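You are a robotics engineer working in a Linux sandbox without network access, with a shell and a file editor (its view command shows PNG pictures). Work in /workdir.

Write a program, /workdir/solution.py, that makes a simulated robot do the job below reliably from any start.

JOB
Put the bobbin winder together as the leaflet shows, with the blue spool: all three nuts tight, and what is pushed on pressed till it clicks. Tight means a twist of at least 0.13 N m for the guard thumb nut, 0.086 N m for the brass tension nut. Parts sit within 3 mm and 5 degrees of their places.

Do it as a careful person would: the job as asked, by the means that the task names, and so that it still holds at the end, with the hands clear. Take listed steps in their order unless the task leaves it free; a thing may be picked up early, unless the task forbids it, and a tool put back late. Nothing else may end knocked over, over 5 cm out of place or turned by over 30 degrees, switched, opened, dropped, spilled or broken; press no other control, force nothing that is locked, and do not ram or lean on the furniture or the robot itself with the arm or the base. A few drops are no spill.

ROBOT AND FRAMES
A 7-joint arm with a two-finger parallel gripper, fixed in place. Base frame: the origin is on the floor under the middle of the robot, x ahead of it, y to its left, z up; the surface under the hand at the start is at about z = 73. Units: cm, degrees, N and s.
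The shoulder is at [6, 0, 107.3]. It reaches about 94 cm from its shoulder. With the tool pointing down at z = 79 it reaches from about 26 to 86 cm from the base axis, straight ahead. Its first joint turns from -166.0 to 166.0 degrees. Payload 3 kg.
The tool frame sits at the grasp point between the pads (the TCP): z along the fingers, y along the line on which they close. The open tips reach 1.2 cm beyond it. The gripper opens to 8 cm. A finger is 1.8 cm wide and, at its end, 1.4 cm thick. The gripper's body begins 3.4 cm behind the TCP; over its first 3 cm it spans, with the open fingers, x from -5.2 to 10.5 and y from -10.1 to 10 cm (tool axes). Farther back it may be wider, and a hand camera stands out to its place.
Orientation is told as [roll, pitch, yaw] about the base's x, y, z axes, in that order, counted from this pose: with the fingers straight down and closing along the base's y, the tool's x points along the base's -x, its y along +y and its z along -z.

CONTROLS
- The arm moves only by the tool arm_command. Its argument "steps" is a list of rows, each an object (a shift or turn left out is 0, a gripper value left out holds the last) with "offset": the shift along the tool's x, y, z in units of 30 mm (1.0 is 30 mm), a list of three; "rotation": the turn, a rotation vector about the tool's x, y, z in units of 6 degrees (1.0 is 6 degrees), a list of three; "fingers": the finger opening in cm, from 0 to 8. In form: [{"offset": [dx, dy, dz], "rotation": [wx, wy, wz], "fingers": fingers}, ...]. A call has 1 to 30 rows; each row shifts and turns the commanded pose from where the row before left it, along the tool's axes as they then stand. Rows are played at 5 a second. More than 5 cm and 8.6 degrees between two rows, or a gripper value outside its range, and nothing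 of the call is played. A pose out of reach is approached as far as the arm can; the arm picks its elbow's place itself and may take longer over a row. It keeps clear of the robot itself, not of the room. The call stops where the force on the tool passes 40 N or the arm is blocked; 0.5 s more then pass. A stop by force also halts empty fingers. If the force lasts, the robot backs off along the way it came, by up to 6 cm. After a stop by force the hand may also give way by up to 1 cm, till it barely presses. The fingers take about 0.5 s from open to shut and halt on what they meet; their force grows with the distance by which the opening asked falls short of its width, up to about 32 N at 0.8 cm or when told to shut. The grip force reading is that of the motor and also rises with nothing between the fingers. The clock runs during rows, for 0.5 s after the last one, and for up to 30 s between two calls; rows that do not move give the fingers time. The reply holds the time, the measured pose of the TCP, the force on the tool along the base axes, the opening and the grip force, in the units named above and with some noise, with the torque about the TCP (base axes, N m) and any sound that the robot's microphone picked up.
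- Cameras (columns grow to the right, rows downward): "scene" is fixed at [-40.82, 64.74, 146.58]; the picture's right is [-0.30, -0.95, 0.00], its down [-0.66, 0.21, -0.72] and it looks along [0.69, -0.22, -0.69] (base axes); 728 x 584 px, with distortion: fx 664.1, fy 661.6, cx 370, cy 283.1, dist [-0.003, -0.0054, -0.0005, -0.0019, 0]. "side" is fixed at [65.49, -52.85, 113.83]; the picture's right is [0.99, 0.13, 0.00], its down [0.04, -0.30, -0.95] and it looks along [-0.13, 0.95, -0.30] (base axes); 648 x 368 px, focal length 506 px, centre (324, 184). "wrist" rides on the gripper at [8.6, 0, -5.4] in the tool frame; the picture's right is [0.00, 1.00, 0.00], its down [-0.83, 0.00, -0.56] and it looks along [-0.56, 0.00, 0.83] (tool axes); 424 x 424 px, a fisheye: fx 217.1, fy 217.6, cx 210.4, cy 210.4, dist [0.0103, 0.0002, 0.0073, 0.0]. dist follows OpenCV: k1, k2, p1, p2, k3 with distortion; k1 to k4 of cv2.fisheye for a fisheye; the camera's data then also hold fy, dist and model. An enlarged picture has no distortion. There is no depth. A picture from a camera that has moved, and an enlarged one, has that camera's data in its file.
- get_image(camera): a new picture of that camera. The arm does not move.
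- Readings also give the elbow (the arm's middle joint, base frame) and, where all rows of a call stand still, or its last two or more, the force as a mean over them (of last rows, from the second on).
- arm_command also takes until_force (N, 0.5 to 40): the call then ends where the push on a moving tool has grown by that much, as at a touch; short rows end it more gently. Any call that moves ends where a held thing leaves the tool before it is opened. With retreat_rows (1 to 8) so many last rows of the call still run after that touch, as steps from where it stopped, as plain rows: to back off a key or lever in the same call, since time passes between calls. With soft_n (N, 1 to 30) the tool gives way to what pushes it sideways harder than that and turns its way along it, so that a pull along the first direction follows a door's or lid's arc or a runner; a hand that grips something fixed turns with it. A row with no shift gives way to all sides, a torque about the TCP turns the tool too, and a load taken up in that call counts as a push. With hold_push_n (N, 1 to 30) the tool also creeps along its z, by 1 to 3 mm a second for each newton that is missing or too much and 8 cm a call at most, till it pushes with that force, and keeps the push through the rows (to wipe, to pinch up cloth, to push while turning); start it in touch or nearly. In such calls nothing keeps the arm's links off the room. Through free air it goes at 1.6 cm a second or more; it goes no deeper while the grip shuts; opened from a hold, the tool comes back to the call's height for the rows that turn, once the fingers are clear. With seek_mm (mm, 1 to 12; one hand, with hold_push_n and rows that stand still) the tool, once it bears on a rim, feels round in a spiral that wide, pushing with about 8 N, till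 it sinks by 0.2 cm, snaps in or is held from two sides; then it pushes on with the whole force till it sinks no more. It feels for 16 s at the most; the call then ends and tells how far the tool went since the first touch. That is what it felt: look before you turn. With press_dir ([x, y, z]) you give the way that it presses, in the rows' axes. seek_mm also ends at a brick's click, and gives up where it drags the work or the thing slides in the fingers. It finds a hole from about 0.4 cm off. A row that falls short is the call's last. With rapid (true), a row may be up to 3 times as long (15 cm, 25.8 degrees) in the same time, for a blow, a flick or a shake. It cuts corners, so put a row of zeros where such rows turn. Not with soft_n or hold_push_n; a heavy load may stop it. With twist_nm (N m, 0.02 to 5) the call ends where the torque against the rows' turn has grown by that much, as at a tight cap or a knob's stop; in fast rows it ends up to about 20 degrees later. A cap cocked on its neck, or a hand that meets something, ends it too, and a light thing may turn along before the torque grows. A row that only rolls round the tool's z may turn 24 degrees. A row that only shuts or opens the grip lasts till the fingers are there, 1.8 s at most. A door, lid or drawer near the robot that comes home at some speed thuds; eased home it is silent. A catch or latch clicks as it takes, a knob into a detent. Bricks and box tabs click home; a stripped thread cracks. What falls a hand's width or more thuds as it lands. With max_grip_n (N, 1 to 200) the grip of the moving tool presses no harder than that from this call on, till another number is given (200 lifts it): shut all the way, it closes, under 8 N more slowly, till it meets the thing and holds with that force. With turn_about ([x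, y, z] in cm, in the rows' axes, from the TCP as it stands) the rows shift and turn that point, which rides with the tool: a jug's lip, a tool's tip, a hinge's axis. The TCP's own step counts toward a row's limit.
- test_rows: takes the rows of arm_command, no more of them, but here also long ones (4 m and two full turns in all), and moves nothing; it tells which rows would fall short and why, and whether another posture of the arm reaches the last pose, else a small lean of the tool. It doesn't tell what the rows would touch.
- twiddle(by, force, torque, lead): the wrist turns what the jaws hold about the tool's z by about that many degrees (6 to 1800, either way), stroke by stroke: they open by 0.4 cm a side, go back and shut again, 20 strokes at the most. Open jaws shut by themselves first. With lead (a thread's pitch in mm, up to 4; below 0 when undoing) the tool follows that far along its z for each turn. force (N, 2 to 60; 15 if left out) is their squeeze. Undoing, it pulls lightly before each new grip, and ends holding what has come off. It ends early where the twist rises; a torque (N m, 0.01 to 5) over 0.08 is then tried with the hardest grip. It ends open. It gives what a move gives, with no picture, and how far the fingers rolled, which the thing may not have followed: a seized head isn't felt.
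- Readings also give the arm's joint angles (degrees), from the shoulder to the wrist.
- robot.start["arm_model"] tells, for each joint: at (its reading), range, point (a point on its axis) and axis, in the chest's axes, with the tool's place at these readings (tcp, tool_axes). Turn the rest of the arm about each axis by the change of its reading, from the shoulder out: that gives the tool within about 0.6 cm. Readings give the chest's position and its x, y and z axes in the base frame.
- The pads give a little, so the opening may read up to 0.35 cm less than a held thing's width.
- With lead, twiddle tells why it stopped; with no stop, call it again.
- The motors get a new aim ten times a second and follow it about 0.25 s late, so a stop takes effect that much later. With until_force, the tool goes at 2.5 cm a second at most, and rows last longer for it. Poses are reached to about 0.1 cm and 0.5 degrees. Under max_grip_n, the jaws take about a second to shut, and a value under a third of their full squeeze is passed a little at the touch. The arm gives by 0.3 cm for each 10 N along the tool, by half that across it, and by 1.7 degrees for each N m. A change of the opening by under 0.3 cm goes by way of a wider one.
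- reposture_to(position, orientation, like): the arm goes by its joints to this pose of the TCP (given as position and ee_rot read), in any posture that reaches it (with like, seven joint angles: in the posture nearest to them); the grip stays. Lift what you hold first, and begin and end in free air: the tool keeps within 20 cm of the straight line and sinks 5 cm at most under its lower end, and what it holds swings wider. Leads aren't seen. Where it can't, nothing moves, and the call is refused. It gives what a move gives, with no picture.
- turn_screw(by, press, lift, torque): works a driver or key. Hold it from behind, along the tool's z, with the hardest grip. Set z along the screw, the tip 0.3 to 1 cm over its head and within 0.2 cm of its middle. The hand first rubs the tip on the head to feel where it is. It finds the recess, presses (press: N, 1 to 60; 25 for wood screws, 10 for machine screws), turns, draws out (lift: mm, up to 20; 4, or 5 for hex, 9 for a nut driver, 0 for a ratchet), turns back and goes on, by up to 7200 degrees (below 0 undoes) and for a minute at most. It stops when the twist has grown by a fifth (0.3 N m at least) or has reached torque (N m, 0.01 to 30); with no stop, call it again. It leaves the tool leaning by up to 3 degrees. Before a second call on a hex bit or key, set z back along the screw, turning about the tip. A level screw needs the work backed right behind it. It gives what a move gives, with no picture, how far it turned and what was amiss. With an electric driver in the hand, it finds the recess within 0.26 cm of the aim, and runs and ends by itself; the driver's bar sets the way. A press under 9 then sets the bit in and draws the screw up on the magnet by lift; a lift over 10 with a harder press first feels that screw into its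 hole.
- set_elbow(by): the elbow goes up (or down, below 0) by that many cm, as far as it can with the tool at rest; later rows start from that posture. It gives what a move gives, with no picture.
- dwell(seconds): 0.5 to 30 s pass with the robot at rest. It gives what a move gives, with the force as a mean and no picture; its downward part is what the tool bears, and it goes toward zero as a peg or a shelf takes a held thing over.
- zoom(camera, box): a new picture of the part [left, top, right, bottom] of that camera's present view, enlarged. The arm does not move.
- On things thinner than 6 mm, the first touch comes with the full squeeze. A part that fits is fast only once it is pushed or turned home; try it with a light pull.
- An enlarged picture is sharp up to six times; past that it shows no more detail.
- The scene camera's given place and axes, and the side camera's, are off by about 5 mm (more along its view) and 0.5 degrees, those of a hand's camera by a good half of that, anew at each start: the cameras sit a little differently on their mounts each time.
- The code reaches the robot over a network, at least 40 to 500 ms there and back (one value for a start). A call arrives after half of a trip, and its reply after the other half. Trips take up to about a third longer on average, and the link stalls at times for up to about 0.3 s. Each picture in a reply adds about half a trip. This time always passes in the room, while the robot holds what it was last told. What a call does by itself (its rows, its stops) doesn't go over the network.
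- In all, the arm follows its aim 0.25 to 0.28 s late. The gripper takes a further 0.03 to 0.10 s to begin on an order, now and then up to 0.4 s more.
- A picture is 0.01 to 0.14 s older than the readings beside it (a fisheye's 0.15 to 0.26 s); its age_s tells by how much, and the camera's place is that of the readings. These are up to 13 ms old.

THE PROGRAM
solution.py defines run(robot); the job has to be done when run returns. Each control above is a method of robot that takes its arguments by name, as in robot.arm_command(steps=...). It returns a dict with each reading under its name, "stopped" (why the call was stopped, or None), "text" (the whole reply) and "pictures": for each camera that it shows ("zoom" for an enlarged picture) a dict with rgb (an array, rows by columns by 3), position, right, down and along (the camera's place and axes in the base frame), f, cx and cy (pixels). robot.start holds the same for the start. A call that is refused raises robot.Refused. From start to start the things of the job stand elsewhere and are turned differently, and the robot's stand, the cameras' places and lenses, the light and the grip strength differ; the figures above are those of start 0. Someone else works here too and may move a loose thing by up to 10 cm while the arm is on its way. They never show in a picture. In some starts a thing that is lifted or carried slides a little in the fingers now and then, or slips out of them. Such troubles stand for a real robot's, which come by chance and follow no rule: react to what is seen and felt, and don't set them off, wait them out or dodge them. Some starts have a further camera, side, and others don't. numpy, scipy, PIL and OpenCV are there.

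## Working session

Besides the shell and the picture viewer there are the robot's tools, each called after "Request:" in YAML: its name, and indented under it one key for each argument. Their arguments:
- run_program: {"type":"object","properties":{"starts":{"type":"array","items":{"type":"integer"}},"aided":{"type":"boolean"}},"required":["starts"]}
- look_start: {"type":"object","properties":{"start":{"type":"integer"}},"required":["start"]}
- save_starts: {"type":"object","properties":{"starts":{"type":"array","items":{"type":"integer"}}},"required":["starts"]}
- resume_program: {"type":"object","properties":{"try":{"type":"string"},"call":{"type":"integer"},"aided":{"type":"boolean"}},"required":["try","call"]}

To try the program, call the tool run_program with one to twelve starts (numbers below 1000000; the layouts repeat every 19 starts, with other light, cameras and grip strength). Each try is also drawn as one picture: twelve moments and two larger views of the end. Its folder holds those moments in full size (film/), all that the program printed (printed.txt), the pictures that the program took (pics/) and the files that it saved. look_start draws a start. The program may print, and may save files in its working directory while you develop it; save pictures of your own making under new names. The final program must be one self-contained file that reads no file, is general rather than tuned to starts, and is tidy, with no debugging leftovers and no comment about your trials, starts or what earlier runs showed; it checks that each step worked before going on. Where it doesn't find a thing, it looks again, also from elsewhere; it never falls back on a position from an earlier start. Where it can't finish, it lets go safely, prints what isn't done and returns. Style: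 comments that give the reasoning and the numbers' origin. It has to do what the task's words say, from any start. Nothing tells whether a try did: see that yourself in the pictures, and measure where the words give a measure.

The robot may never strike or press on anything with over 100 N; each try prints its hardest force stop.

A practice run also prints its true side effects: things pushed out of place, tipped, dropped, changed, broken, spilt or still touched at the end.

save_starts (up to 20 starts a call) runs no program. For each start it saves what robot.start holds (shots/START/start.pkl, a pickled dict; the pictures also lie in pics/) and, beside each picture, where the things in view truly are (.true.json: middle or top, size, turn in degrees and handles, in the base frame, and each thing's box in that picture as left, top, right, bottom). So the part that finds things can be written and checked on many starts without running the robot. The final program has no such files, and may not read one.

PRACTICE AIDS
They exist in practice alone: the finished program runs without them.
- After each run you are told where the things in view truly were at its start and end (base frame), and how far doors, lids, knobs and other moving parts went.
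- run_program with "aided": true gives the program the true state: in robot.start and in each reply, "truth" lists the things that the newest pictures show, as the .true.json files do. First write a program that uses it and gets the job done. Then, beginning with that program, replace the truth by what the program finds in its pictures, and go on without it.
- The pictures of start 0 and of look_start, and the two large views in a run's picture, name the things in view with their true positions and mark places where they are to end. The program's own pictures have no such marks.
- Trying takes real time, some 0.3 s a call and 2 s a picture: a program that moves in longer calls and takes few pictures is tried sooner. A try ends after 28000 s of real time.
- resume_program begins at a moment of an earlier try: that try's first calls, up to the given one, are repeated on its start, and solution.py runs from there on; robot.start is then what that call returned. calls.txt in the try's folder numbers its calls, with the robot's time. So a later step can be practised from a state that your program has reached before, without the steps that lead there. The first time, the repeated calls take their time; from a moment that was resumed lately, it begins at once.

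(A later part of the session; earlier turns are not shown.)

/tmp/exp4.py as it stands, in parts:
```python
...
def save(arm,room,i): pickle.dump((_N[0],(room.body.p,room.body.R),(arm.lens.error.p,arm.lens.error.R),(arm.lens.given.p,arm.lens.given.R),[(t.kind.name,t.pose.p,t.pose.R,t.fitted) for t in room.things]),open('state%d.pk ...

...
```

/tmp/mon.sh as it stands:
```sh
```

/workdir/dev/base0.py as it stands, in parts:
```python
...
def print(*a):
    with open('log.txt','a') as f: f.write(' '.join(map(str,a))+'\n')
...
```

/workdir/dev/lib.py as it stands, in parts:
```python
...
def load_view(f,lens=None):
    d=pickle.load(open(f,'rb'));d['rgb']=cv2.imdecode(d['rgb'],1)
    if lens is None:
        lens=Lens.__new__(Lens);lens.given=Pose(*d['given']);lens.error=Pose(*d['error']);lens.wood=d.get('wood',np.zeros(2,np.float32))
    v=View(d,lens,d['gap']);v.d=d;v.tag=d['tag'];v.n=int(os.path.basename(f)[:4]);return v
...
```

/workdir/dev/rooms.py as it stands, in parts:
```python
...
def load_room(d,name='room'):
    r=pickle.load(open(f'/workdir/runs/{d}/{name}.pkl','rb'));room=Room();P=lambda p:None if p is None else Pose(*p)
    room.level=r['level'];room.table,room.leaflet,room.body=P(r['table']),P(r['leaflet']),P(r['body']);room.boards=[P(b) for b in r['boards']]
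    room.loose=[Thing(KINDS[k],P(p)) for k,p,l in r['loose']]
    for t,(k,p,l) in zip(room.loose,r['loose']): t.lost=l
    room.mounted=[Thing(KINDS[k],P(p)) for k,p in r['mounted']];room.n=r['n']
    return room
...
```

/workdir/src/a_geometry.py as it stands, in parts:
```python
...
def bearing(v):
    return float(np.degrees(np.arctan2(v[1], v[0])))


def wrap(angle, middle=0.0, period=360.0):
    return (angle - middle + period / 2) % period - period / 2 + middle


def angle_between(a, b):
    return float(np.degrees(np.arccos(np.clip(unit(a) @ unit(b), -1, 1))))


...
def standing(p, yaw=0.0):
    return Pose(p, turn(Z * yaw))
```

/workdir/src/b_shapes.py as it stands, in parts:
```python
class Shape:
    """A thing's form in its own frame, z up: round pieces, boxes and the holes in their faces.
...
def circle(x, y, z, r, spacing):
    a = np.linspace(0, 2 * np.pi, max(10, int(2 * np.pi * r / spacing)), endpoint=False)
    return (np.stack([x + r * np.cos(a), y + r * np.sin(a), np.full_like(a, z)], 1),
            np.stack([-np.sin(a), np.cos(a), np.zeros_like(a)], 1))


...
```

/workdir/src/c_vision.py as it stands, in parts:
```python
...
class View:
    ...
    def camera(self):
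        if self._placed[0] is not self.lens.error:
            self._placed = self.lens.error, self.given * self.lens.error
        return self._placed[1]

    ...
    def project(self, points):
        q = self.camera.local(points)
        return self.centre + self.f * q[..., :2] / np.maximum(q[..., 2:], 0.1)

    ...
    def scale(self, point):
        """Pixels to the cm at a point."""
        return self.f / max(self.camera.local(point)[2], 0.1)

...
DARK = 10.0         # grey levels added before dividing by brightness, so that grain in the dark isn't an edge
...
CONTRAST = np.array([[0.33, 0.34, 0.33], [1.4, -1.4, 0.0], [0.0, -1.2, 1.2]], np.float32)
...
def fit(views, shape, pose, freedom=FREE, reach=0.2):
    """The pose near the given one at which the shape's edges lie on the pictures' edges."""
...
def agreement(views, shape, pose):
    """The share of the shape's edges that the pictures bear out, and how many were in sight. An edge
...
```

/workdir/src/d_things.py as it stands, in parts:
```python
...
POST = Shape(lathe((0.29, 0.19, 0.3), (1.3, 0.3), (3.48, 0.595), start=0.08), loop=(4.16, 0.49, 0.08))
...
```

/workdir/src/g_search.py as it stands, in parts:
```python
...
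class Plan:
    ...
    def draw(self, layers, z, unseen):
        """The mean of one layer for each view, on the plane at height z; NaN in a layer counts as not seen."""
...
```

```bash
cd /workdir; python3 dev/digest.py 019; ls -la /tmp/mon.sh; ps aux | grep mon
```

```text
== 019_start12
   [4 thumb nut call 249] SEEK gap 1.97 20.9 ['mean force: [0.68, 0.42, 3.8]', 'the tool went since the first touch: [0.02, -0.06, -0.01]', 'stopped in row 2: it sank and bears again, or is held from two sides; the commanded pose is now the measured one']
   [5 guide post call 337] MOVE guide post [65.13 14.72 74.46] tilt 90.8 yaw 179.7 r 60.93 Grip(yaw=(179), lean=62, shift=0, short=0, skew=0) [39.22 44.47 77.29] tilt 0.0 yaw 157.9 False
       STUCK the fingers missed the guide post
       MOVE guide post [53.09 13.28 74.44] tilt 90.1 yaw -33.5 r 48.93 Grip(yaw=(146), lean=62, shift=0, short=0, skew=0) [39.22 44.47 77.29] tilt 0.0 yaw 157.9 False
       NOTE post off by -4.26
       NOTE post off by -1.47
   [12 spool pin call 630] NOTE rod [44.77 34.14 77.33] tilt 0.9 yaw -81.4 [ 0.21  0.92 57.29] (0.774259371259332, 339)
   [13 felt pad call 665] HOLD felt pad [-0.05  0.   -0.05] [-3.87  0.31  0.  ] 0.82
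   end: 15 spool cap call 718 | #748 t=1400 The bobbin winder is put together.
== 019_start2
   [0 drive wheel call 82] MOVE drive wheel [68.36 29.93 73.65] tilt 11.5 yaw 90.9 r 69.17 Grip(yaw=(165), lean=0, shift=0, short=0, skew=0) [63.65 16.6  73.83] tilt 0.0 yaw -160.4 False
   [5 guide post call 351] MOVE guide post [70.9  23.55 74.42] tilt 89.9 yaw -30.3 r 69.04 Grip(yaw=(-210), lean=-62, shift=0, short=0, skew=0) [33.13 35.37 77.28] tilt 0.0 yaw -129.9 False
       HOLD guide post [-0.23 -0.03  0.18] [-0.12 -0.23 -0.23] 0.69
       NOTE post off by -6.01
   [7 bobbin call 436] SEAT bobbin [-0.08  0.07  0.14] -0.0 0.93
   [12 spool pin call 622] NOTE rod [44.66 37.38 77.42] tilt 0.2 yaw -69.9 [-0.02 -0.21 57.3 ] (0.8158824904191834, 340)
   end: 15 spool cap call 711 | #741 t=1298 The bobbin winder is put together.
== 019_start5
   [1 motor pulley call 109] #123 t=290 F [-0.3, 0.6, 0.0] gap 0.0 21.3 ['stopped in row 7: the held thing left the tool; the commanded pose is now the measured one']
       THREAD the hand did not arrive (stopped in row 7: the held thing left the tool; the commanded pose is now the measured one)
       STUCK the hand did not arrive (stopped in row 7: the held thing left the tool; the commanded pose is now the measured one)
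       MOVE motor pulley [52.83 -6.78 74.76] tilt 90.2 yaw -122.9 r 47.32 Grip(yaw=(57), lean=-90, shift=0, short=0, skew=0) [57.37 -7.44 74.91] tilt 90.2 yaw -98.2 True
       STUCK the hand did not get through (None)
       #148 t=338 F [0.6, 0.4, 0.0] gap 0.0 21.8 ['mean force: [-0.32, -0.39, 0.39]', 'stopped in row 2: the held thing left the tool; the commanded pose is now the measured one']
       MOVE motor pulley [52.81 -6.95 74.8 ] tilt 90.1 yaw -122.8 r 47.32 Grip(yaw=(57), lean=-90, shift=0, short=0, skew=0) [57.37 -7.44 74.91] tilt 90.1 yaw -98.2 True
       MOVE motor pulley [56.36 -7.2  74.81] tilt 89.8 yaw 81.9 r 50.87 Grip(yaw=(-98), lean=-53, shift=0, short=0, skew=0) [56.77 -7.35 73.9 ] tilt 0.0 yaw -130.2 False
   [5 guide post call 474] MOVE guide post [65.04 -5.28 74.52] tilt 89.5 yaw -117.4 r 59.28 Grip(yaw=(242), lean=53, shift=0, short=0, skew=0) [49.08 29.68 77.35] tilt 0.0 yaw -89.8 False
       HOLD guide post [-0.25  0.04  0.08] [ 0.16 -1.22 -0.21] 0.66
       NOTE post off by -5.48
       NOTE post off by -3.07
       NOTE post off by -0.28
   [7 bobbin call 566] MEASURE bobbin [39.34 34.69 73.1 ] tilt 0.0 yaw 92.7 moved [ 0.05  0.03 -0.  ] 0.12
       RECOGNISE 0.0 None
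       STUCK the bobbin is not where it was
   [10 spring call 663] MOVE spring [66.41 62.51 73.83] tilt 1.1 yaw 87.8 r 86.93 Grip(yaw=(150), lean=25, shift=0, short=0, skew=0) [45.11 54.72 73.9 ] tilt 0.0 yaw -67.8 False
   [11 brass nut call 710] TIGHTEN [0.04, 0.12, 0.12, 0.14, 0.23]
   [12 spool pin call 791] HOLD spool pin [-0.28  0.03  1.3 ] [ 0.17  4.05 -0.  ] 0.75
       NOTE rod [56.45 38.72 77.49] tilt 0.7 yaw -134.7 [ 0.55 -0.35 57.3 ] (0.48901745953508374, 340)
   [13 felt pad call 827] SEEK gap 3.82 29.7 ['mean force: [0.0, 0.31, 2.9]', 'the tool went since the first touch: [-0.01, -0.13, -4.37]', 'stopped in row 2: it sank and bears again, or is held from two sides; the commanded pose is now the measured one']
   [14 blue spool call 855] STUCK there is no room to look
       BODY [-0.03 -0.05  0.  ] -0.51 0.69 523
   [15 spool cap call 983] MOVE spool cap [58.93 48.08 73.56] tilt 18.3 yaw 88.8 r 71.51 Grip(yaw=(-185), lean=-45, shift=0, short=0, skew=0) [41.06 44.74 73.1 ] tilt 0.0 yaw -70.8 False
       MEASURE spool cap [58.9  48.07 73.61] tilt 18.4 yaw 88.8 moved [-0. -0.  0.] 0.34
       RECOGNISE 0.78 [58.86 48.05 73.58] tilt 18.4 yaw 88.8
   end: 15 spool cap call 983 | #1034 t=1781 The bobbin winder is put together.
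== 019_start7
   [1 motor pulley call 109] #132 t=304 F [-0.1, -0.6, -0.3] gap 1.89 24.0 ['heard: pop']
       STUCK the motor pulley did not click
   [3 thumb nut call 191] STUCK the fingers missed the thumb nut
       SEEK gap 1.99 23.7 ['mean force: [-0.12, 0.6, 3.52]', 'the tool went since the first touch: [0.1, -0.12, -0.48]', 'stopped in row 2: it sank and bears again, or is held from two sides; the commanded pose is now the measured one']
       TIGHTEN [-0.01, 0.0, 0.01, 0.0, 0.05, 0.05, 0.15, 0.17, 0.16, 0.39]
   [5 guide post call 385] MOVE guide post [58.22 37.16 74.49] tilt 90.0 yaw -89.6 r 64.1 Grip(yaw=(-269), lean=-90, shift=0, short=0, skew=0) [56.14 32.23 74.45] tilt 90.0 yaw -57.3 True
       MOVE guide post [56.22 32.27 74.41] tilt 88.9 yaw 122.1 r 59.69 Grip(yaw=(-237), lean=-62, shift=0, short=0, skew=0) [40.96 35.94 77.31] tilt 0.0 yaw 31.7 False
       NOTE post off by -2.61
       NOTE post off by 1.12
   [6 speed knob call 468] STUCK there is no way to take the speed knob as it lies
   [8 tension disc call 531] SEEK gap 2.33 23.4 ['mean force: [-0.7, -0.07, 1.27]', 'the tool went since the first touch: [-0.13, 0.07, -3.18]', 'stopped in row 2: it sank and bears again, or is held from two sides; the commanded pose is now the measured one'
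   [10 spring call 585] MOVE spring [37.1  81.32 72.97] tilt 0.7 yaw 90.5 r 87.06 Grip(yaw=(315), lean=-35, shift=0, short=0, skew=0) [28.56 56.28 73.06] tilt 0.0 yaw 49.0 False
   [11 brass nut call 645] TIGHTEN [0.05, -0.01, 0.01, 0.07, 0.05, 0.11, 0.09, 0.14, 0.26]
   [12 spool pin call 730] #744 t=1323 F [0.6, -2.0, 1.3] gap 0.0 18.5 ['stopped in row 10: the held thing left the tool; the commanded pose is now the measured one']
       THREAD the hand did not arrive (stopped in row 10: the held thing left the tool; the commanded pose is now the measured one)
       STUCK the hand did not arrive (stopped in row 10: the held thing left the tool; the commanded pose is now the measured one)
       MOVE spool pin [25.72 51.18 74.12] tilt 95.3 yaw 28.9 r 54.85 Grip(yaw=(-151), lean=-90, shift=0, short=0, skew=0) [31.9  56.2  74.18] tilt 95.3 yaw -24.7 True
       #768 t=1371 F [0.1, -0.5, -0.2] gap 0.0 19.1 ['stopped in row 4: the held thing left the tool; the commanded pose is now the measured one']
       STUCK the hand did not get through (stopped in row 4: the held thing left the tool; the commanded pose is now the measured one)
       MOVE spool pin [25.83 51.06 74.14] tilt 95.3 yaw 28.9 r 54.77 Grip(yaw=(-151), lean=-90, shift=0, short=0, skew=0) [33.36 57.6  74.18] tilt 95.3 yaw -25.4 True
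       MOVE spool pin [31.16 57.96 74.04] tilt 93.7 yaw 2.7 r 63.19 Grip(yaw=(-177), lean=-90, shift=0, short=0, skew=0) [33.36 57.61 74.08] tilt 93.7 yaw -25.4 True
       MOVE spool pin [30.91 57.94 74.1 ] tilt 95.3 yaw 5.6 r 63.07 Grip(yaw=(-174), lean=-90, shift=0, short=0, skew=0) [33.36 57.6  74.18] tilt 95.3 yaw -25.4 True
       MOVE spool pin [30.26 57.78 74.12] tilt 95.3 yaw 8.6 r 62.66 Grip(yaw=(-171), lean=-90, shift=0, short=0, skew=0) [33.36 57.6  74.18] tilt 95.3 yaw -25.4 True
       MOVE spool pin [31.16 57.93 74.09] tilt 94.4 yaw 2.1 r 63.16 Grip(yaw=(-177), lean=-90, shift=0, short=0, skew=0) [33.36 57.6  74.1 ] tilt 94.4 yaw -25.4 True
       MOVE spool pin [30.93 57.87 74.1 ] tilt 95.3 yaw 5.3 r 63.01 Grip(yaw=(-174), lean=-90, shift=0, short=0, skew=0) [33.36 57.6  74.17] tilt 95.3 yaw -25.4 True
       MOVE spool pin [31.19 57.95 74.13] tilt 95.3 yaw 5.3 r 63.19 Grip(yaw=(-174), lean=-90, shift=0, short=0, skew=0) [33.36 57.6  74.18] tilt 95.3 yaw -25.4 True
       MOVE spool pin [30.85 58.15 74.06] tilt 94.6 yaw 4.5 r 63.24 Grip(yaw=(-175), lean=-90, shift=0, short=0, skew=0) [33.36 57.6  74.11] tilt 94.6 yaw -25.4 True
   end: 12 spool pin call 730 | #1025 t=1848 Stopped because the spool pin never came to lie so that it could be fitted. Not fitted: spool pin, felt pad, blue spool, spool cap.
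== 019_start8
   [5 guide post call 324] MOVE guide post [55.28 28.92 74.46] tilt 89.5 yaw -174.2 r 57.14 Grip(yaw=(185), lean=62, shift=0, short=0, skew=0) [39.45 45.05 77.35] tilt 0.0 yaw -136.3 False
       #373 t=685 F [-0.5, -1.1, 0.1] gap 1.11 25.9 ['heard: pop']
       STUCK the guide post did not click
       #400 t=724 F [1.2, 0.4, -0.4] gap 1.17 25.8 ['heard: pop']
       SEAT guide post [-0.01  0.01  0.14] 2.86 0.75
       STUCK the guide post did not click
       #416 t=746 F [0.2, 0.3, -0.2] gap 1.13 26.2 ['heard: pop']
       NOTE post off by -1.81
   [7 bobbin call 458] SEAT bobbin [-0.07  0.02  0.15] 0.0 0.9
   [10 spring call 536] HOLD spring [-0.11 -0.   -0.03] [-1.73 -6.73  0.01] 0.67
   [12 spool pin call 648] NOTE rod [51.16 45.93 77.43] tilt 0.3 yaw -60.9 [-0.11 -0.3  57.3 ] (0.7924195594104707, 340)
   end: 15 spool cap call 736 | #766 t=1295 The bobbin winder is put together.
-rw-r--r-- 1 agent agent 203 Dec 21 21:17 /tmp/mon.sh
root      5565  0.3  0.0      0     0 ?        I    21:49   0:07 [kdamond.0]
agent     5750  0.0  0.0   4320  2688 ?        S    22:23   0:00 grep mon
```

View /workdir/runs/019_start7/film.png

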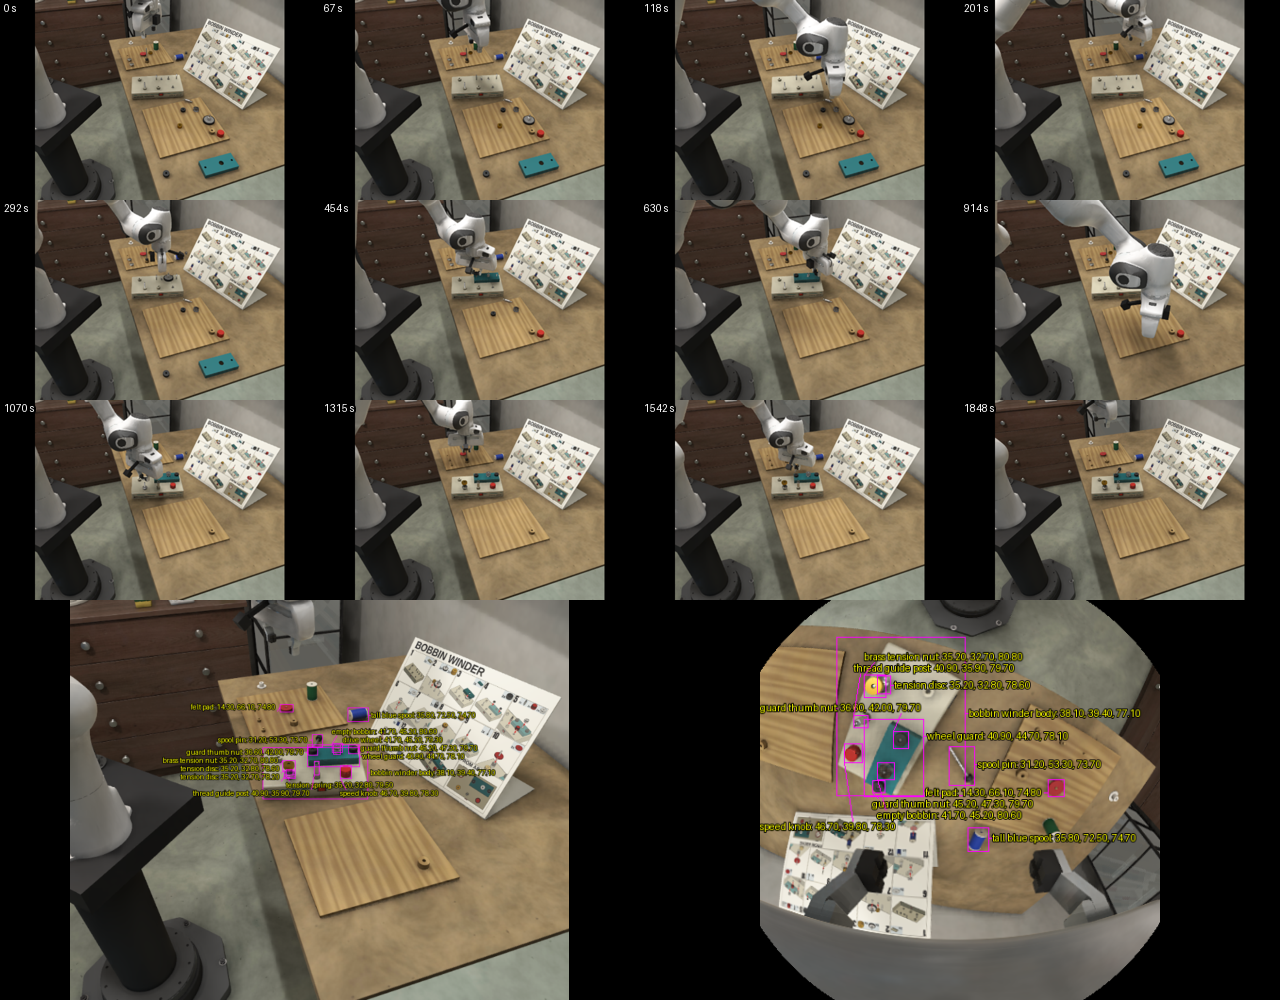

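```bash
cd /workdir && grep STEP runs/019_start2/log.txt | cut -c1-100; ls runs/019_start2/pics | wc -l; ls runs/019_start2/v | wc -l; ls runs/019_start2; du -sh runs; df -h /workdir | tail -1; cat /tmp/f.sh; grep -n -B12 -A6 'heard: pop' runs/019_start7/log.txt | cut -c1-260
```

```text
STEP 0 drive wheel call 82 t 218.0 cpu 77.01
STEP 1 motor pulley call 129 t 295.6 cpu 78.46
STEP 2 wheel guard call 156 t 337.1 cpu 79.08
STEP 3 thumb nut call 183 t 383.2 cpu 80.03
STEP 4 thumb nut call 265 t 523.2 cpu 80.87
STEP 5 guide post call 351 t 667.4 cpu 81.74
STEP 6 speed knob call 409 t 759.6 cpu 83.96
STEP 7 bobbin call 436 t 801.6 cpu 84.64
STEP 8 tension disc call 462 t 841.9 cpu 85.56
STEP 9 tension disc call 489 t 882.7 cpu 86.43
STEP 10 spring call 515 t 922.1 cpu 87.19
STEP 11 brass nut call 541 t 962.3 cpu 87.94
STEP 12 spool pin call 622 t 1094.4 cpu 88.74
STEP 13 felt pad call 658 t 1156.9 cpu 89.75
STEP 14 blue spool call 684 t 1198.2 cpu 90.69
STEP 15 spool cap call 711 t 1246.5 cpu 91.94
316
155
calls.txt
film
film.png
lens.pkl
log.txt
pics
printed.txt
room0.pkl
room1.pkl
room10.pkl
room11.pkl
room12.pkl
room13.pkl
room14.pkl
room15.pkl
room2.pkl
room3.pkl
room4.pkl
room5.pkl
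room6.pkl
room7.pkl
room8.pkl
room9.pkl
solution.py
start.pkl
v
1.8G	runs
/dev/vda        252G  3.2G   78G   4% /
grep -v ' look ' $1/log.txt | sed -e "s/the force on the tool changed by as much as was asked; the commanded pose now lies on the row's line, as far along as the tool got/FORCE/" -e "s/{'steps': /{/" | cut -c1-330 | awk -v pat="$2" '/^   #/ && $0 !~ pat {next} {print}'
161-BODY [-0.    0.01 -0.  ] 0.08 0.81 724
162-   #125 t=294 mv {'steps': 6, 'until_force': 6.0}  [38.68, 43.31, 81.79] [0.0, -0.3, -149.0] F [-0.1, 0.2, -0.2] gap 1.89 24.0 ['mean force: [-0.03, 0.36, -0.38]']
163-   #126 look guide [38.76 43.36 78.09] 2.5
164-GUIDE [ 0.01 -0.03 -0.  ] 0.74 72
165-   #127 look hold [38.75 43.35 80.92] 1.77
166-HOLD motor pulley [-0.02  0.01 -0.06] [-0.01  0.03  0.  ] 0.95
167-   #128 t=296 mv {'steps': 1}  [38.68, 43.31, 81.79] [0.0, -0.3, -149.0] F [-0.7, 0.2, -0.3] gap 1.89 23.5 
168-   #129 t=297 mv {'steps': 3, 'until_force': 6.0}  [38.67, 43.3, 80.99] [0.0, -0.3, -149.0] F [0.1, 0.1, 0.2] gap 1.89 23.7 ['mean force: [-0.41, 0.07, -0.6]']
169-   #130 t=299 mv {'steps': 3, 'until_force': 6.0}  [38.71, 43.32, 80.33] [0.0, -0.3, -149.0] F [-0.1, -0.4, -0.2] gap 1.89 24.2 ['mean force: [-0.23, 0.4, -0.16]']
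170-MISS [0.01 0.02 0.02]
171-   #131 t=303 mv {'steps': 18, 'until_force': 3.0, 'soft_n': 2.0}  [38.65, 43.27, 78.9] [0.0, -0.3, -149.0] F [-0.8, -0.8, -2.3] gap 1.89 23.4 ['heard: snap', "stopped in row 17: the force on the tool changed by as much as was asked; the commanded pose now
172-SLIDE 0.02
173:   #132 t=304 mv {'steps': 1}  [38.69, 43.28, 79.13] [0.0, -0.2, -149.0] F [-0.1, -0.6, -0.3] gap 1.89 24.0 ['heard: pop']
174-   #133 t=305 mv {'steps': 2} f=2.89 [38.67, 43.27, 79.1] [0.0, -0.2, -149.0] F [-0.1, 0.1, -0.7] gap 2.91 0.0 ['mean force: [0.17, 0.06, 0.28]']
175-   #134 t=308 mv {'steps': 8, 'until_force': 6.0}  [38.76, 43.24, 83.63] [0.0, -0.2, -149.0] F [0.2, -0.5, 0.1] gap 2.91 0.1 ['mean force: [0.07, 0.07, 0.0]']
176-   #135 look seat [38.76 43.32 78.06] 2.37
177-SEAT motor pulley [ 0.04 -0.02  0.11] -0.0 0.96
178-STUCK the motor pulley did not click
179-   #136 t=310 mv {'steps': 3}  [38.76, 43.24, 83.63] [0.0, -0.2, -149.0] F [-0.6, -0.4, -0.3] gap 2.91 0.0 ['mean force: [0.08, -0.12, 0.05]']
```

```bash
cd /workdir && grep -n -B9 -A3 'heard: pop' runs/019_start8/log.txt | cut -c1-300 | sed 's/press_dir[^]]*]//'
```

```text
480-GUIDE [-0.05 -0.02  0.  ] 0.73 138
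481-   #368 look hold [39.38 45.05 82.54] 3.0
482-HOLD guide post [0.03 0.   0.02] [-0.13  0.42 -0.  ] 0.79
483-   #369 t=678 mv {'steps': 1}  [39.44, 45.04, 82.86] [0.1, -0.1, 147.4] F [-0.1, 0.1, -0.3] gap 1.11 26.2 
484-   #370 t=679 mv {'steps': 3, 'until_force': 6.0}  [39.43, 45.07, 82.35] [0.1, -0.1, 147.4] F [0.4, 0.5, -0.2] gap 1.11 26.3 ['mean force: [0.38, -0.37, -0.47]']
485-   #371 t=680 mv {'steps': 3, 'until_force': 6.0}  [39.55, 45.05, 81.69] [0.1, -0.1, 147.4] F [0.1, 0.5, -0.5] gap 1.11 26.5 ['mean force: [0.26, -0.07, -0.17]']
486-MISS [ 0.12  0.   -0.  ]
487-   #372 t=684 mv {'steps': 19, 'until_force': 3.0, 'soft_n': 2.0}  [39.48, 45.0, 80.19] [0.1, -0.2, 147.4] F [-0.4, -0.1, -3.0] gap 1.11 25.8 ['heard: snap', "stopped in row 17: the force on the tool changed by as much as was asked; the commanded pose now lies on the row's line, as far along as 
488-SLIDE 0.05
489:   #373 t=685 mv {'steps': 1}  [39.48, 45.04, 80.42] [0.1, 0.0, 147.4] F [-0.5, -1.1, 0.1] gap 1.11 25.9 ['heard: pop']
490-   #374 t=687 mv {'steps': 2} f=2.11 [39.47, 45.02, 80.38] [0.1, -0.1, 147.4] F [0.1, 0.9, 0.6] gap 2.13 0.1 ['mean force: [-0.1, 0.24, 0.08]']
491-   #375 t=690 mv {'steps': 8, 'until_force': 6.0}  [39.52, 45.05, 84.86] [0.1, -0.1, 147.4] F [0.2, -0.9, 0.4] gap 2.13 0.1 ['mean force: [-0.21, 0.14, -0.06]']
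492-   #376 look seat [39.44 45.03 79.76] 3.6
--
518-GUIDE [-0.01  0.02  0.  ] 0.81 137
519-   #395 look hold [39.39 44.95 82.5 ] 3.0
520-HOLD guide post [ 0.02 -0.02 -0.01] [-0.11  0.45  0.  ] 0.75
521-   #396 t=716 mv {'steps': 1}  [39.45, 45.07, 82.87] [0.2, -0.6, 112.6] F [0.0, -1.0, -0.9] gap 1.17 25.9 
522-   #397 t=717 mv {'steps': 3, 'until_force': 6.0}  [39.46, 45.05, 82.33] [-0.2, -0.2, 113.1] F [0.5, -0.6, 0.3] gap 1.17 26.2 ['mean force: [-0.02, 0.13, -0.3]']
523-   #398 t=719 mv {'steps': 3, 'until_force': 6.0}  [39.39, 45.1, 81.69] [0.1, -0.5, 112.7] F [0.1, 0.3, -0.2] gap 1.17 26.0 ['mean force: [0.22, -0.33, -0.38]']
524-MISS [-0.04  0.06  0.03]
525-   #399 t=723 mv {'steps': 19, 'until_force': 3.0, 'soft_n': 2.0}  [39.45, 45.03, 80.15] [0.0, -0.5, 112.8] F [0.8, 1.4, -4.0] gap 1.17 26.3 ['heard: snap', "stopped in row 17: the force on the tool changed by as much as was asked; the commanded pose now lies on the row's line, as far along as t
526-SLIDE 0.04
527:   #400 t=724 mv {'steps': 1}  [39.45, 45.07, 80.4] [0.0, -0.4, 112.8] F [1.2, 0.4, -0.4] gap 1.17 25.8 ['heard: pop']
528-   #401 t=725 mv {'steps': 2} f=2.17 [39.44, 45.04, 80.35] [0.0, -0.4, 112.7] F [-0.7, -0.3, 0.0] gap 2.14 0.0 ['mean force: [0.29, -0.3, -0.05]']
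529-   #402 t=728 mv {'steps': 8, 'until_force': 6.0}  [39.42, 45.06, 84.85] [0.0, -0.4, 112.7] F [0.5, 0.7, -0.1] gap 2.14 0.2 ['mean force: [-0.14, 0.15, 0.14]']
530-   #403 look seat [39.46 45.02 79.76] 3.6
--
540-   #409 t=735 mv {'steps': 1} f=2.80 [39.47, 44.97, 90.14] [0.1, -0.7, 105.1] F [-0.3, -0.1, 0.0] gap 2.87 0.0 
541-   #410 t=738 mv {'steps': 8, 'until_force': 6.0}  [39.43, 45.05, 84.87] [0.1, -0.6, 105.1] F [-0.1, -0.2, -0.6] gap 2.87 0.0 ['mean force: [0.15, -0.21, -0.22]']
542-   #411 look pick [39.45 45.01 79.91] 3.4
543-MEASURE guide post [39.43 45.02 77.5 ] tilt 0.4 yaw 47.1 moved [-0.   -0.01 -0.  ] 0.76
544-   #412 t=740 mv {'steps': 1} f=2.80 [39.43, 45.05, 84.87] [0.1, -0.6, 105.1] F [0.3, -0.2, -0.2] gap 2.87 0.1 
545-   #413 t=742 mv {'steps': 4, 'until_force': 6.0}  [39.39, 45.01, 81.72] [0.4, -0.2, 105.1] F [0.5, 0.5, -0.1] gap 2.87 0.1 
546-   #414 t=743 mv {'steps': 4, 'until_force': 6.0}  [39.42, 44.9, 80.27] [0.4, -0.2, 105.1] F [-0.3, -0.1, -0.1] gap 2.87 0.1 
547-   #415 t=744 mv {'steps': 2} f=0.00 [39.45, 44.91, 80.24] [0.5, -0.2, 104.5] F [2.1, 0.1, -0.1] gap 1.12 25.9 ['mean force: [1.42, 0.63, 0.14]', 'heard: snap']
548-GRIP guide post 1.12 1.2 25.9 miss [-0.03 -0.1   0.02] [ 0.03  0.01 -0.03]
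549:   #416 t=746 mv {'steps': 4, 'until_force': 15.0}  [39.39, 44.94, 83.26] [0.4, -0.2, 104.6] F [0.2, 0.3, -0.2] gap 1.13 26.2 ['heard: pop']
550-   #417 test True [39.48 44.9  80.13]
551-   #418 t=749 mv {'steps': 11}  [39.4, 44.9, 85.59] [-0.2, 0.2, 102.0] F [0.6, -0.4, -0.2] gap 1.13 26.1 ['mean force: [0.05, -0.11, 0.01]']
552-   #419 look body [39.46 45.   77.35] 9.0
```

```bash
cd /workdir && cat dev/show.py; for s in 2 5 7 8 12; do echo == $s; awk '/STEP 5/,/STEP 6/' runs/019_start$s/log.txt | egrep 'look (seat|hold)|SEAT|HOLD|NOTE|twist_nm|BODY' | cut -c1-250; done
```

```text
# usage: show.py RUN n1 n2 ... -> /tmp/a.png
import sys,pickle,cv2,numpy as np
from PIL import Image
ims=[]
for a in sys.argv[2:]:
    d=pickle.load(open('/workdir/runs/%s/v/%04d.pkl'%(sys.argv[1],int(a)),'rb'));im=cv2.imdecode(d['rgb'],1);im=cv2.resize(im,(424,424))
    cv2.putText(im,a+' '+d['tag'],(4,16),0,.55,(255,255,0),1);ims.append(im)
while len(ims)>3 and len(ims)%3: ims.append(0*ims[0])
Image.fromarray(np.vstack([np.hstack(ims[i:i+3]) for i in range(0,len(ims),3)])).save('/tmp/a.png')
== 2
BODY [ 0.02 -0.08 -0.  ] -0.28 0.85 647
   #369 look hold [33.12 35.16 82.37] 3.0
HOLD guide post [-0.23 -0.03  0.18] [-0.12 -0.23 -0.23] 0.69
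BODY [-0.03 -0.    0.  ] 0.12 0.78 577
   #393 look hold [33.17 35.31 82.45] 3.0
HOLD guide post [-0.08 -0.02  0.08] [ 0.12  0.77 -0.  ] 0.7
   #403 look seat [33.15 35.37 79.68] 3.6
SEAT guide post [-0.01 -0.01  0.02] -6.01 0.79
NOTE post off by -6.01
   #406 t=755 mv {'steps': 3, 'twist_nm': 0.15}  [33.13, 35.11, 80.11] [0.1, -0.7, 91.8] F [-0.8, 0.2, 0.4] gap 1.11 38.1 ['stopped in row 2: the torque grew by the amount asked; the commanded pose is now the measured one']
   #409 look seat [33.15 35.36 79.7 ] 3.6
SEAT guide post [-0.   -0.01  0.  ] 1.82 0.79
== 5
BODY [-0.07  0.01 -0.  ] -0.25 0.74 705
   #494 look hold [48.98 29.82 82.47] 3.0
HOLD guide post [-0.25  0.04  0.08] [ 0.16 -1.22 -0.21] 0.66
BODY [ 0.03  0.05 -0.  ] 0.35 0.76 503
   #518 look hold [48.95 29.85 82.48] 3.0
HOLD guide post [-0.13  0.02  0.18] [1.21 1.67 0.  ] 0.72
   #527 look seat [49.06 29.76 79.76] 3.6
SEAT guide post [0.01 0.01 0.  ] -5.48 0.7
NOTE post off by -5.48
   #530 t=955 mv {'steps': 3, 'twist_nm': 0.15}  [49.08, 29.67, 80.39] [0.3, -0.8, 46.6] F [0.5, 0.7, 0.1] gap 1.09 30.3 ['mean force: [-0.68, 1.21, 0.06]']
   #533 look seat [49.07 29.76 79.76] 3.6
SEAT guide post [ 0.03  0.03 -0.01] 2.41 0.7
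NOTE post off by -3.07
   #536 t=966 mv {'steps': 3, 'twist_nm': 0.15}  [49.11, 29.74, 80.31] [0.1, -0.9, 44.6] F [-0.8, 0.1, 0.2] gap 1.07 30.1 ['mean force: [-0.34, 0.78, 0.2]']
   #539 look seat [49.1  29.72 79.75] 3.6
SEAT guide post [-0.01 -0.01  0.01] 2.79 0.69
NOTE post off by -0.28
== 7
BODY [-0.02 -0.01  0.  ] 0.14 0.84 559
   #429 look hold [40.94 35.85 82.43] 3.0
HOLD guide post [0.14 0.   0.01] [ 0.07 -0.69  0.13] 0.7
BODY [ 0.01  0.02 -0.  ] -0.09 0.81 633
   #454 look hold [40.91 35.92 82.43] 3.0
HOLD guide post [-0.02 -0.02  0.05] [-0.03  0.37  0.  ] 0.76
   #462 look seat [40.92 35.96 79.71] 3.6
SEAT guide post [ 0.02 -0.01  0.06] -2.61 0.78
NOTE post off by -2.61
   #465 t=861 mv {'steps': 3, 'twist_nm': 0.15}  [41.05, 35.85, 80.23] [0.0, -0.5, 132.8] F [0.3, 0.1, 0.7] gap 1.15 23.8 ['mean force: [-0.12, -0.17, 0.08]']
   #468 look seat [40.94 35.96 79.77] 3.6
SEAT guide post [-0.   -0.   -0.02] 3.73 0.81
NOTE post off by 1.12
== 8
BODY [-0.07 -0.   -0.  ] -0.13 0.78 693
   #343 look hold [39.39 45.03 82.49] 3.0
HOLD guide post [ 0.02 -0.03 -0.02] [-0.13  1.47  0.25] 0.73
BODY [ 0.12  0.02 -0.  ] 0.3 0.74 528
   #368 look hold [39.38 45.05 82.54] 3.0
HOLD guide post [0.03 0.   0.02] [-0.13  0.42 -0.  ] 0.79
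   #376 look seat [39.44 45.03 79.76] 3.6
SEAT guide post [ 0.02 -0.02  0.1 ] -3.74 0.77
BODY [-0.02 -0.05 -0.  ] 0.03 0.79 507
   #395 look hold [39.39 44.95 82.5 ] 3.0
HOLD guide post [ 0.02 -0.02 -0.01] [-0.11  0.45  0.  ] 0.75
   #403 look seat [39.46 45.02 79.76] 3.6
SEAT guide post [-0.01  0.01  0.14] 2.86 0.75
BODY [-0.02  0.02 -0.  ] 0.07 0.75 492
   #422 look hold [39.46 44.97 82.54] 3.0
HOLD guide post [0.03 0.03 0.05] [ 1.14 -0.13  0.  ] 0.74
   #432 look seat [39.42 45.03 79.76] 3.6
SEAT guide post [ 0.01  0.   -0.01] -1.81 0.73
NOTE post off by -1.81
== 12
BODY [-0.01 -0.04 -0.  ] 0.26 0.8 651
   #377 look hold [39.24 44.29 82.39] 3.0
HOLD guide post [ 0.01 -0.01 -0.07] [ 0.09  1.22 -0.17] 0.73
BODY [ 0.04 -0.01 -0.  ] 0.34 0.78 648
   #402 look hold [39.04 44.35 82.46] 3.0
HOLD guide post [ 0.09  0.01 -0.11] [ 0.24 -0.94 -0.  ] 0.77
   #411 look seat [39.19 44.42 79.69] 3.6
SEAT guide post [-0.    0.02 -0.01] -4.26 0.78
NOTE post off by -4.26
   #414 t=822 mv {'steps': 3, 'twist_nm': 0.15}  [39.14, 44.49, 79.89] [0.2, 0.6, 158.1] F [-2.1, -6.2, 2.0] gap 1.12 21.7 ['mean force: [-2.07, -5.92, 1.35]']
   #417 look seat [39.2  44.44 79.68] 3.6
SEAT guide post [-0.   -0.    0.02] 2.79 0.78
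NOTE post off by -1.47
```

```bash
cd /workdir && cat > /tmp/t.py <<'E'
exec(open('/workdir/dev/rooms.py').read())
from PIL import Image
ims=[]
for run,n,true in (('019_start2',409,50),('019_start5',539,95),('019_start7',468,31),('019_start8',432,43),('019_start12',417,164),('019_start12',411,161)):
    v=load_view(f'/workdir/runs/{run}/v/{n:04d}.pkl');room=load_room(run,'room6')
    post=[t for t in room.mounted if t.kind.name=='guide post'][0];pose=room.body*post.pose
    pose=fit([v],POST,pose,(0.03, 0.03, 1.0, 1e-3, 1e-3, 20.0),0.2)
    eye=v.camera.p-pose.p
    print(run,wrap(pose.yaw,true,180),true,'view az',wrap(bearing(eye)-true,0,180),'elev',90-angle_between(eye,Z),v.scale(pose.p))
    ims.append(draw(v,[(POST,pose)],k=4,crop=(pose(Z*3.9),1.2,420)))
Image.fromarray(np.vstack([np.hstack(ims[:3]),np.hstack(ims[3:])])).save('/tmp/a.png')
E
python3 /tmp/t.py
```

```text
019_start2 45.928016248145894 50 view az 39.41468023945754 elev 54.25934344960029 47.66291266339596
019_start5 90.2155005625956 95 view az -53.4258738007089 elev 56.35011475204505 48.1438452870751
019_start7 32.95990795109327 31 view az -80.36546763164017 elev 55.75456232355352 47.655507698694215
019_start8 42.24192713476427 43 view az 55.75186504773703 elev 55.64649899561248 48.147496389320914
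019_start12 156.94700204873703 164 view az -8.588049717087983 elev 56.41967156847619 47.27437415894207
019_start12 154.2453971970507 161 view az -6.689595216947566 elev 56.94124644273411 47.24576747751253
```

View /tmp/a.png

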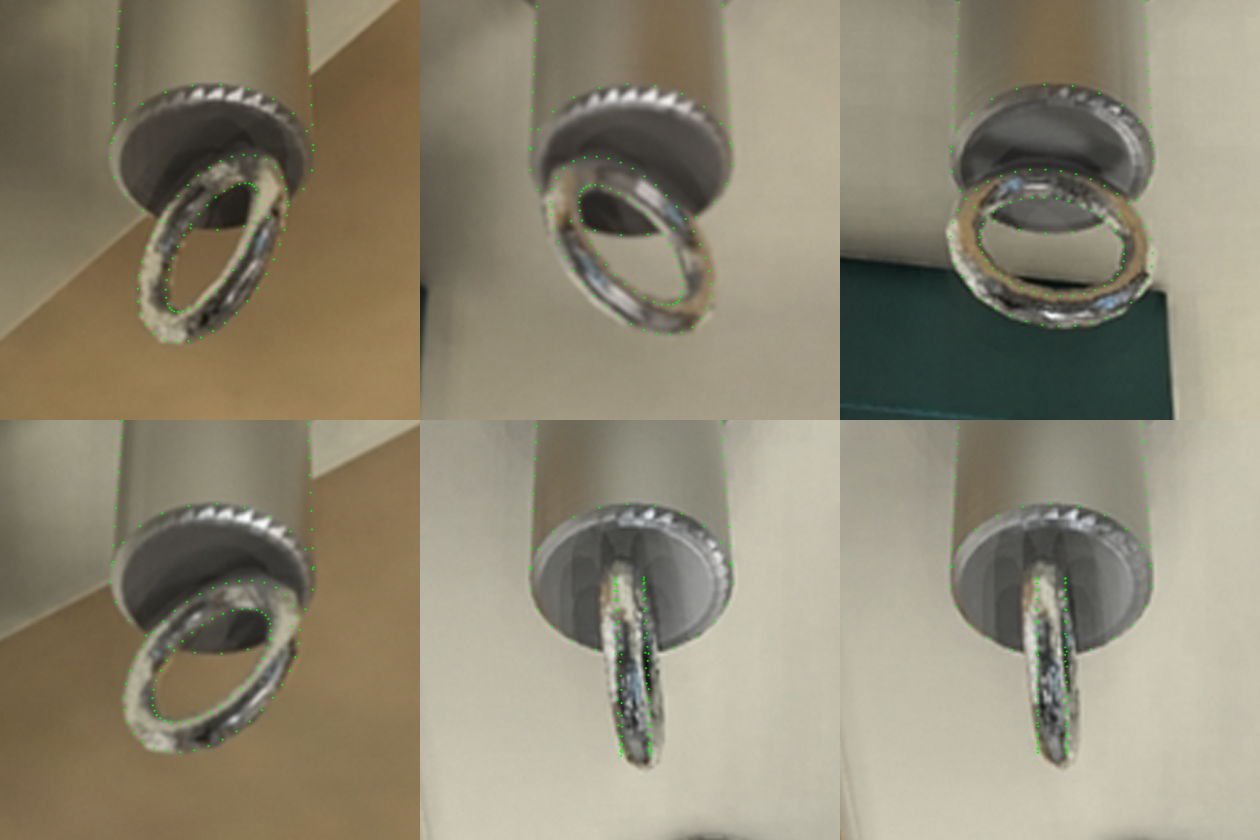

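```bash
cd /workdir && cat > /tmp/t.py <<'E'
exec(open('/workdir/dev/rooms.py').read())
from PIL import Image
data=[]
for run,n,true in (('019_start2',409,50),('019_start5',539,95),('019_start7',468,31),('019_start8',432,43),('019_start12',417,164)):
    v=load_view(f'/workdir/runs/{run}/v/{n:04d}.pkl');room=load_room(run,'room6')
    post=[t for t in room.mounted if t.kind.name=='guide post'][0];pose=room.body*post.pose
    pose=fit([v],Shape(POST.pieces),pose,(0.1, 0.1, 1.0, 1e-3, 1e-3, 1e-3),0.2)
    data.append((v,pose,true))
def busy(v):
    s=v.smooth;g=np.sqrt(sum(((cv2.Sobel(s,-1,*d)/8/(s.mean(2,keepdims=True)+DARK))@CONTRAST.T)**2 for d in ((1,0),(0,1))).sum(2))
    return np.float32(g**2/(g**2+.03**2))
def score(v,B,pose,z,r,t):
    pts,tan=circle(0,0,0,r,.03);pts=pose(pts[:,[0,2,1]]+Z*z);tan=tan[:,[0,2,1]]@pose.R.T
    def mask(t):
        m=np.zeros((424*2,424*2),np.uint8)
        uv=(v.project(pts)+.5)*2-.5
        for u in uv: cv2.circle(m,tuple(np.int32(np.round(u*16))),int(t*v.scale(pts[0])*2*16),1,-1,cv2.LINE_8,4)
        return m>0
    a=mask(t+.015);b=mask(t+.1)&~a
    return B[a].mean()-B[b].mean()
Bs=[cv2.resize(busy(v),(848,848)) for v,_,_ in data]
for z,r,t in ((4.16,.49,.08),(4.16,.5,.1),(4.1,.5,.1),(4.2,.5,.1),(4.16,.52,.1),(4.16,.5,.09)):
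    out=[];S=[]
    for (v,pose,true),B in zip(data,Bs):
        ys=np.arange(-14,15,1.)
        s=[score(v,B,standing(pose.p,true+y),z,r,t) for y in ys]
        out.append(ys[np.argmax(s)]);S.append(max(s))
    print(z,r,t,out,np.round(S,2))
Image.fromarray(np.uint8(np.hstack([cv2.resize(B[c[1]-100:c[1]+100,c[0]-100:c[0]+100],(300,300)) for B,(v,p,t) in zip(Bs,data) for c in [np.int32(v.project(p(Z*4))*2)]])*255)).save('/tmp/a.png')
E
python3 /tmp/t.py
```

```text
4.16 0.49 0.08 [np.float64(-4.0), np.float64(1.0), np.float64(2.0), np.float64(-4.0), np.float64(4.0)] [0.36 0.35 0.24 0.35 0.52]
4.16 0.5 0.1 [np.float64(-1.0), np.float64(-1.0), np.float64(1.0), np.float64(1.0), np.float64(2.0)] [0.47 0.47 0.31 0.45 0.57]
4.1 0.5 0.1 [np.float64(-1.0), np.float64(-2.0), np.float64(-3.0), np.float64(0.0), np.float64(2.0)] [0.43 0.4  0.22 0.41 0.52]
4.2 0.5 0.1 [np.float64(0.0), np.float64(-1.0), np.float64(1.0), np.float64(1.0), np.float64(2.0)] [0.41 0.42 0.34 0.38 0.57]
4.16 0.52 0.1 [np.float64(1.0), np.float64(-3.0), np.float64(-1.0), np.float64(3.0), np.float64(2.0)] [0.46 0.45 0.31 0.44 0.57]
4.16 0.5 0.09 [np.float64(-2.0), np.float64(-1.0), np.float64(3.0), np.float64(0.0), np.float64(3.0)] [0.43 0.42 0.29 0.41 0.56]
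```

```bash
cd /workdir && cat > /tmp/t.py <<'E'
exec(open('/workdir/dev/rooms.py').read())
data=[]
for run,n,true in (('019_start2',409,50),('019_start5',539,95),('019_start7',468,31),('019_start8',432,43),('019_start12',417,164)):
    v=load_view(f'/workdir/runs/{run}/v/{n:04d}.pkl');room=load_room(run,'room6')
    post=[t for t in room.mounted if t.kind.name=='guide post'][0];pose=room.body*post.pose
    data.append((v,pose,true))
for loop in ((4.16,.49,.08),(4.17,.5,.1),(4.17,.5,.11),(4.2,.5,.1),(4.15,.5,.1),(4.17,.51,.1)):
    S=Shape(POST.pieces,loop=loop)
    out=[]
    for v,pose,true in data:
        r=[fit([v],S,standing(pose.p,true+y),(0.03, 0.03, 1.0, 1e-3, 1e-3, 20.0),0.2) for y in (-8,0,8)]
        out.append(' '.join('%5.1f'%wrap(p.yaw-true,0,180) for p in r)+' (%.2f)'%agreement([v],S,r[1])[0])
    print(loop,' | '.join(out))
E
python3 /tmp/t.py
```

```text
(4.16, 0.49, 0.08)  -4.1  -4.1  -4.0 (0.72) |  -4.8  -4.7  -4.6 (0.65) |   1.7   1.9   2.0 (0.77) |  -0.8  -0.8  -0.7 (0.69) |  -7.2  -6.5   2.2 (0.73)
(4.17, 0.5, 0.1)   0.3   0.3   0.4 (0.64) |  -2.4  -2.3  -2.2 (0.64) |   1.3   1.4   1.4 (0.74) |   2.0   2.1   2.3 (0.61) |  -8.7  -1.5  -1.0 (0.72)
(4.17, 0.5, 0.11)   1.3   1.4   1.7 (0.60) |  -0.2  -0.1  -0.1 (0.63) |  -1.1  -0.0   0.6 (0.69) |   0.3   4.0   5.2 (0.56) |  -2.4  -2.2  -2.2 (0.70)
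(4.2, 0.5, 0.1)   0.3   0.4   0.4 (0.60) |  -3.0  -2.7  -2.7 (0.63) |  -2.6   1.5   1.8 (0.69) |   1.8   1.9   2.1 (0.57) |  -8.4  -1.9  -1.5 (0.69)
(4.15, 0.5, 0.1)   0.4   0.5   0.5 (0.66) |  -1.7  -1.6  -1.6 (0.65) |   0.9   1.0   1.1 (0.75) |   2.2   2.7   3.4 (0.63) |  -8.7  -5.9  -0.7 (0.70)
(4.17, 0.51, 0.1)   0.8   0.9   1.0 (0.62) |  -4.1  -4.0  -3.8 (0.62) |  -1.2  -1.1   1.7 (0.70) |   2.0   2.1   2.2 (0.58) |  -9.0  -1.3  -1.2 (0.69)
```

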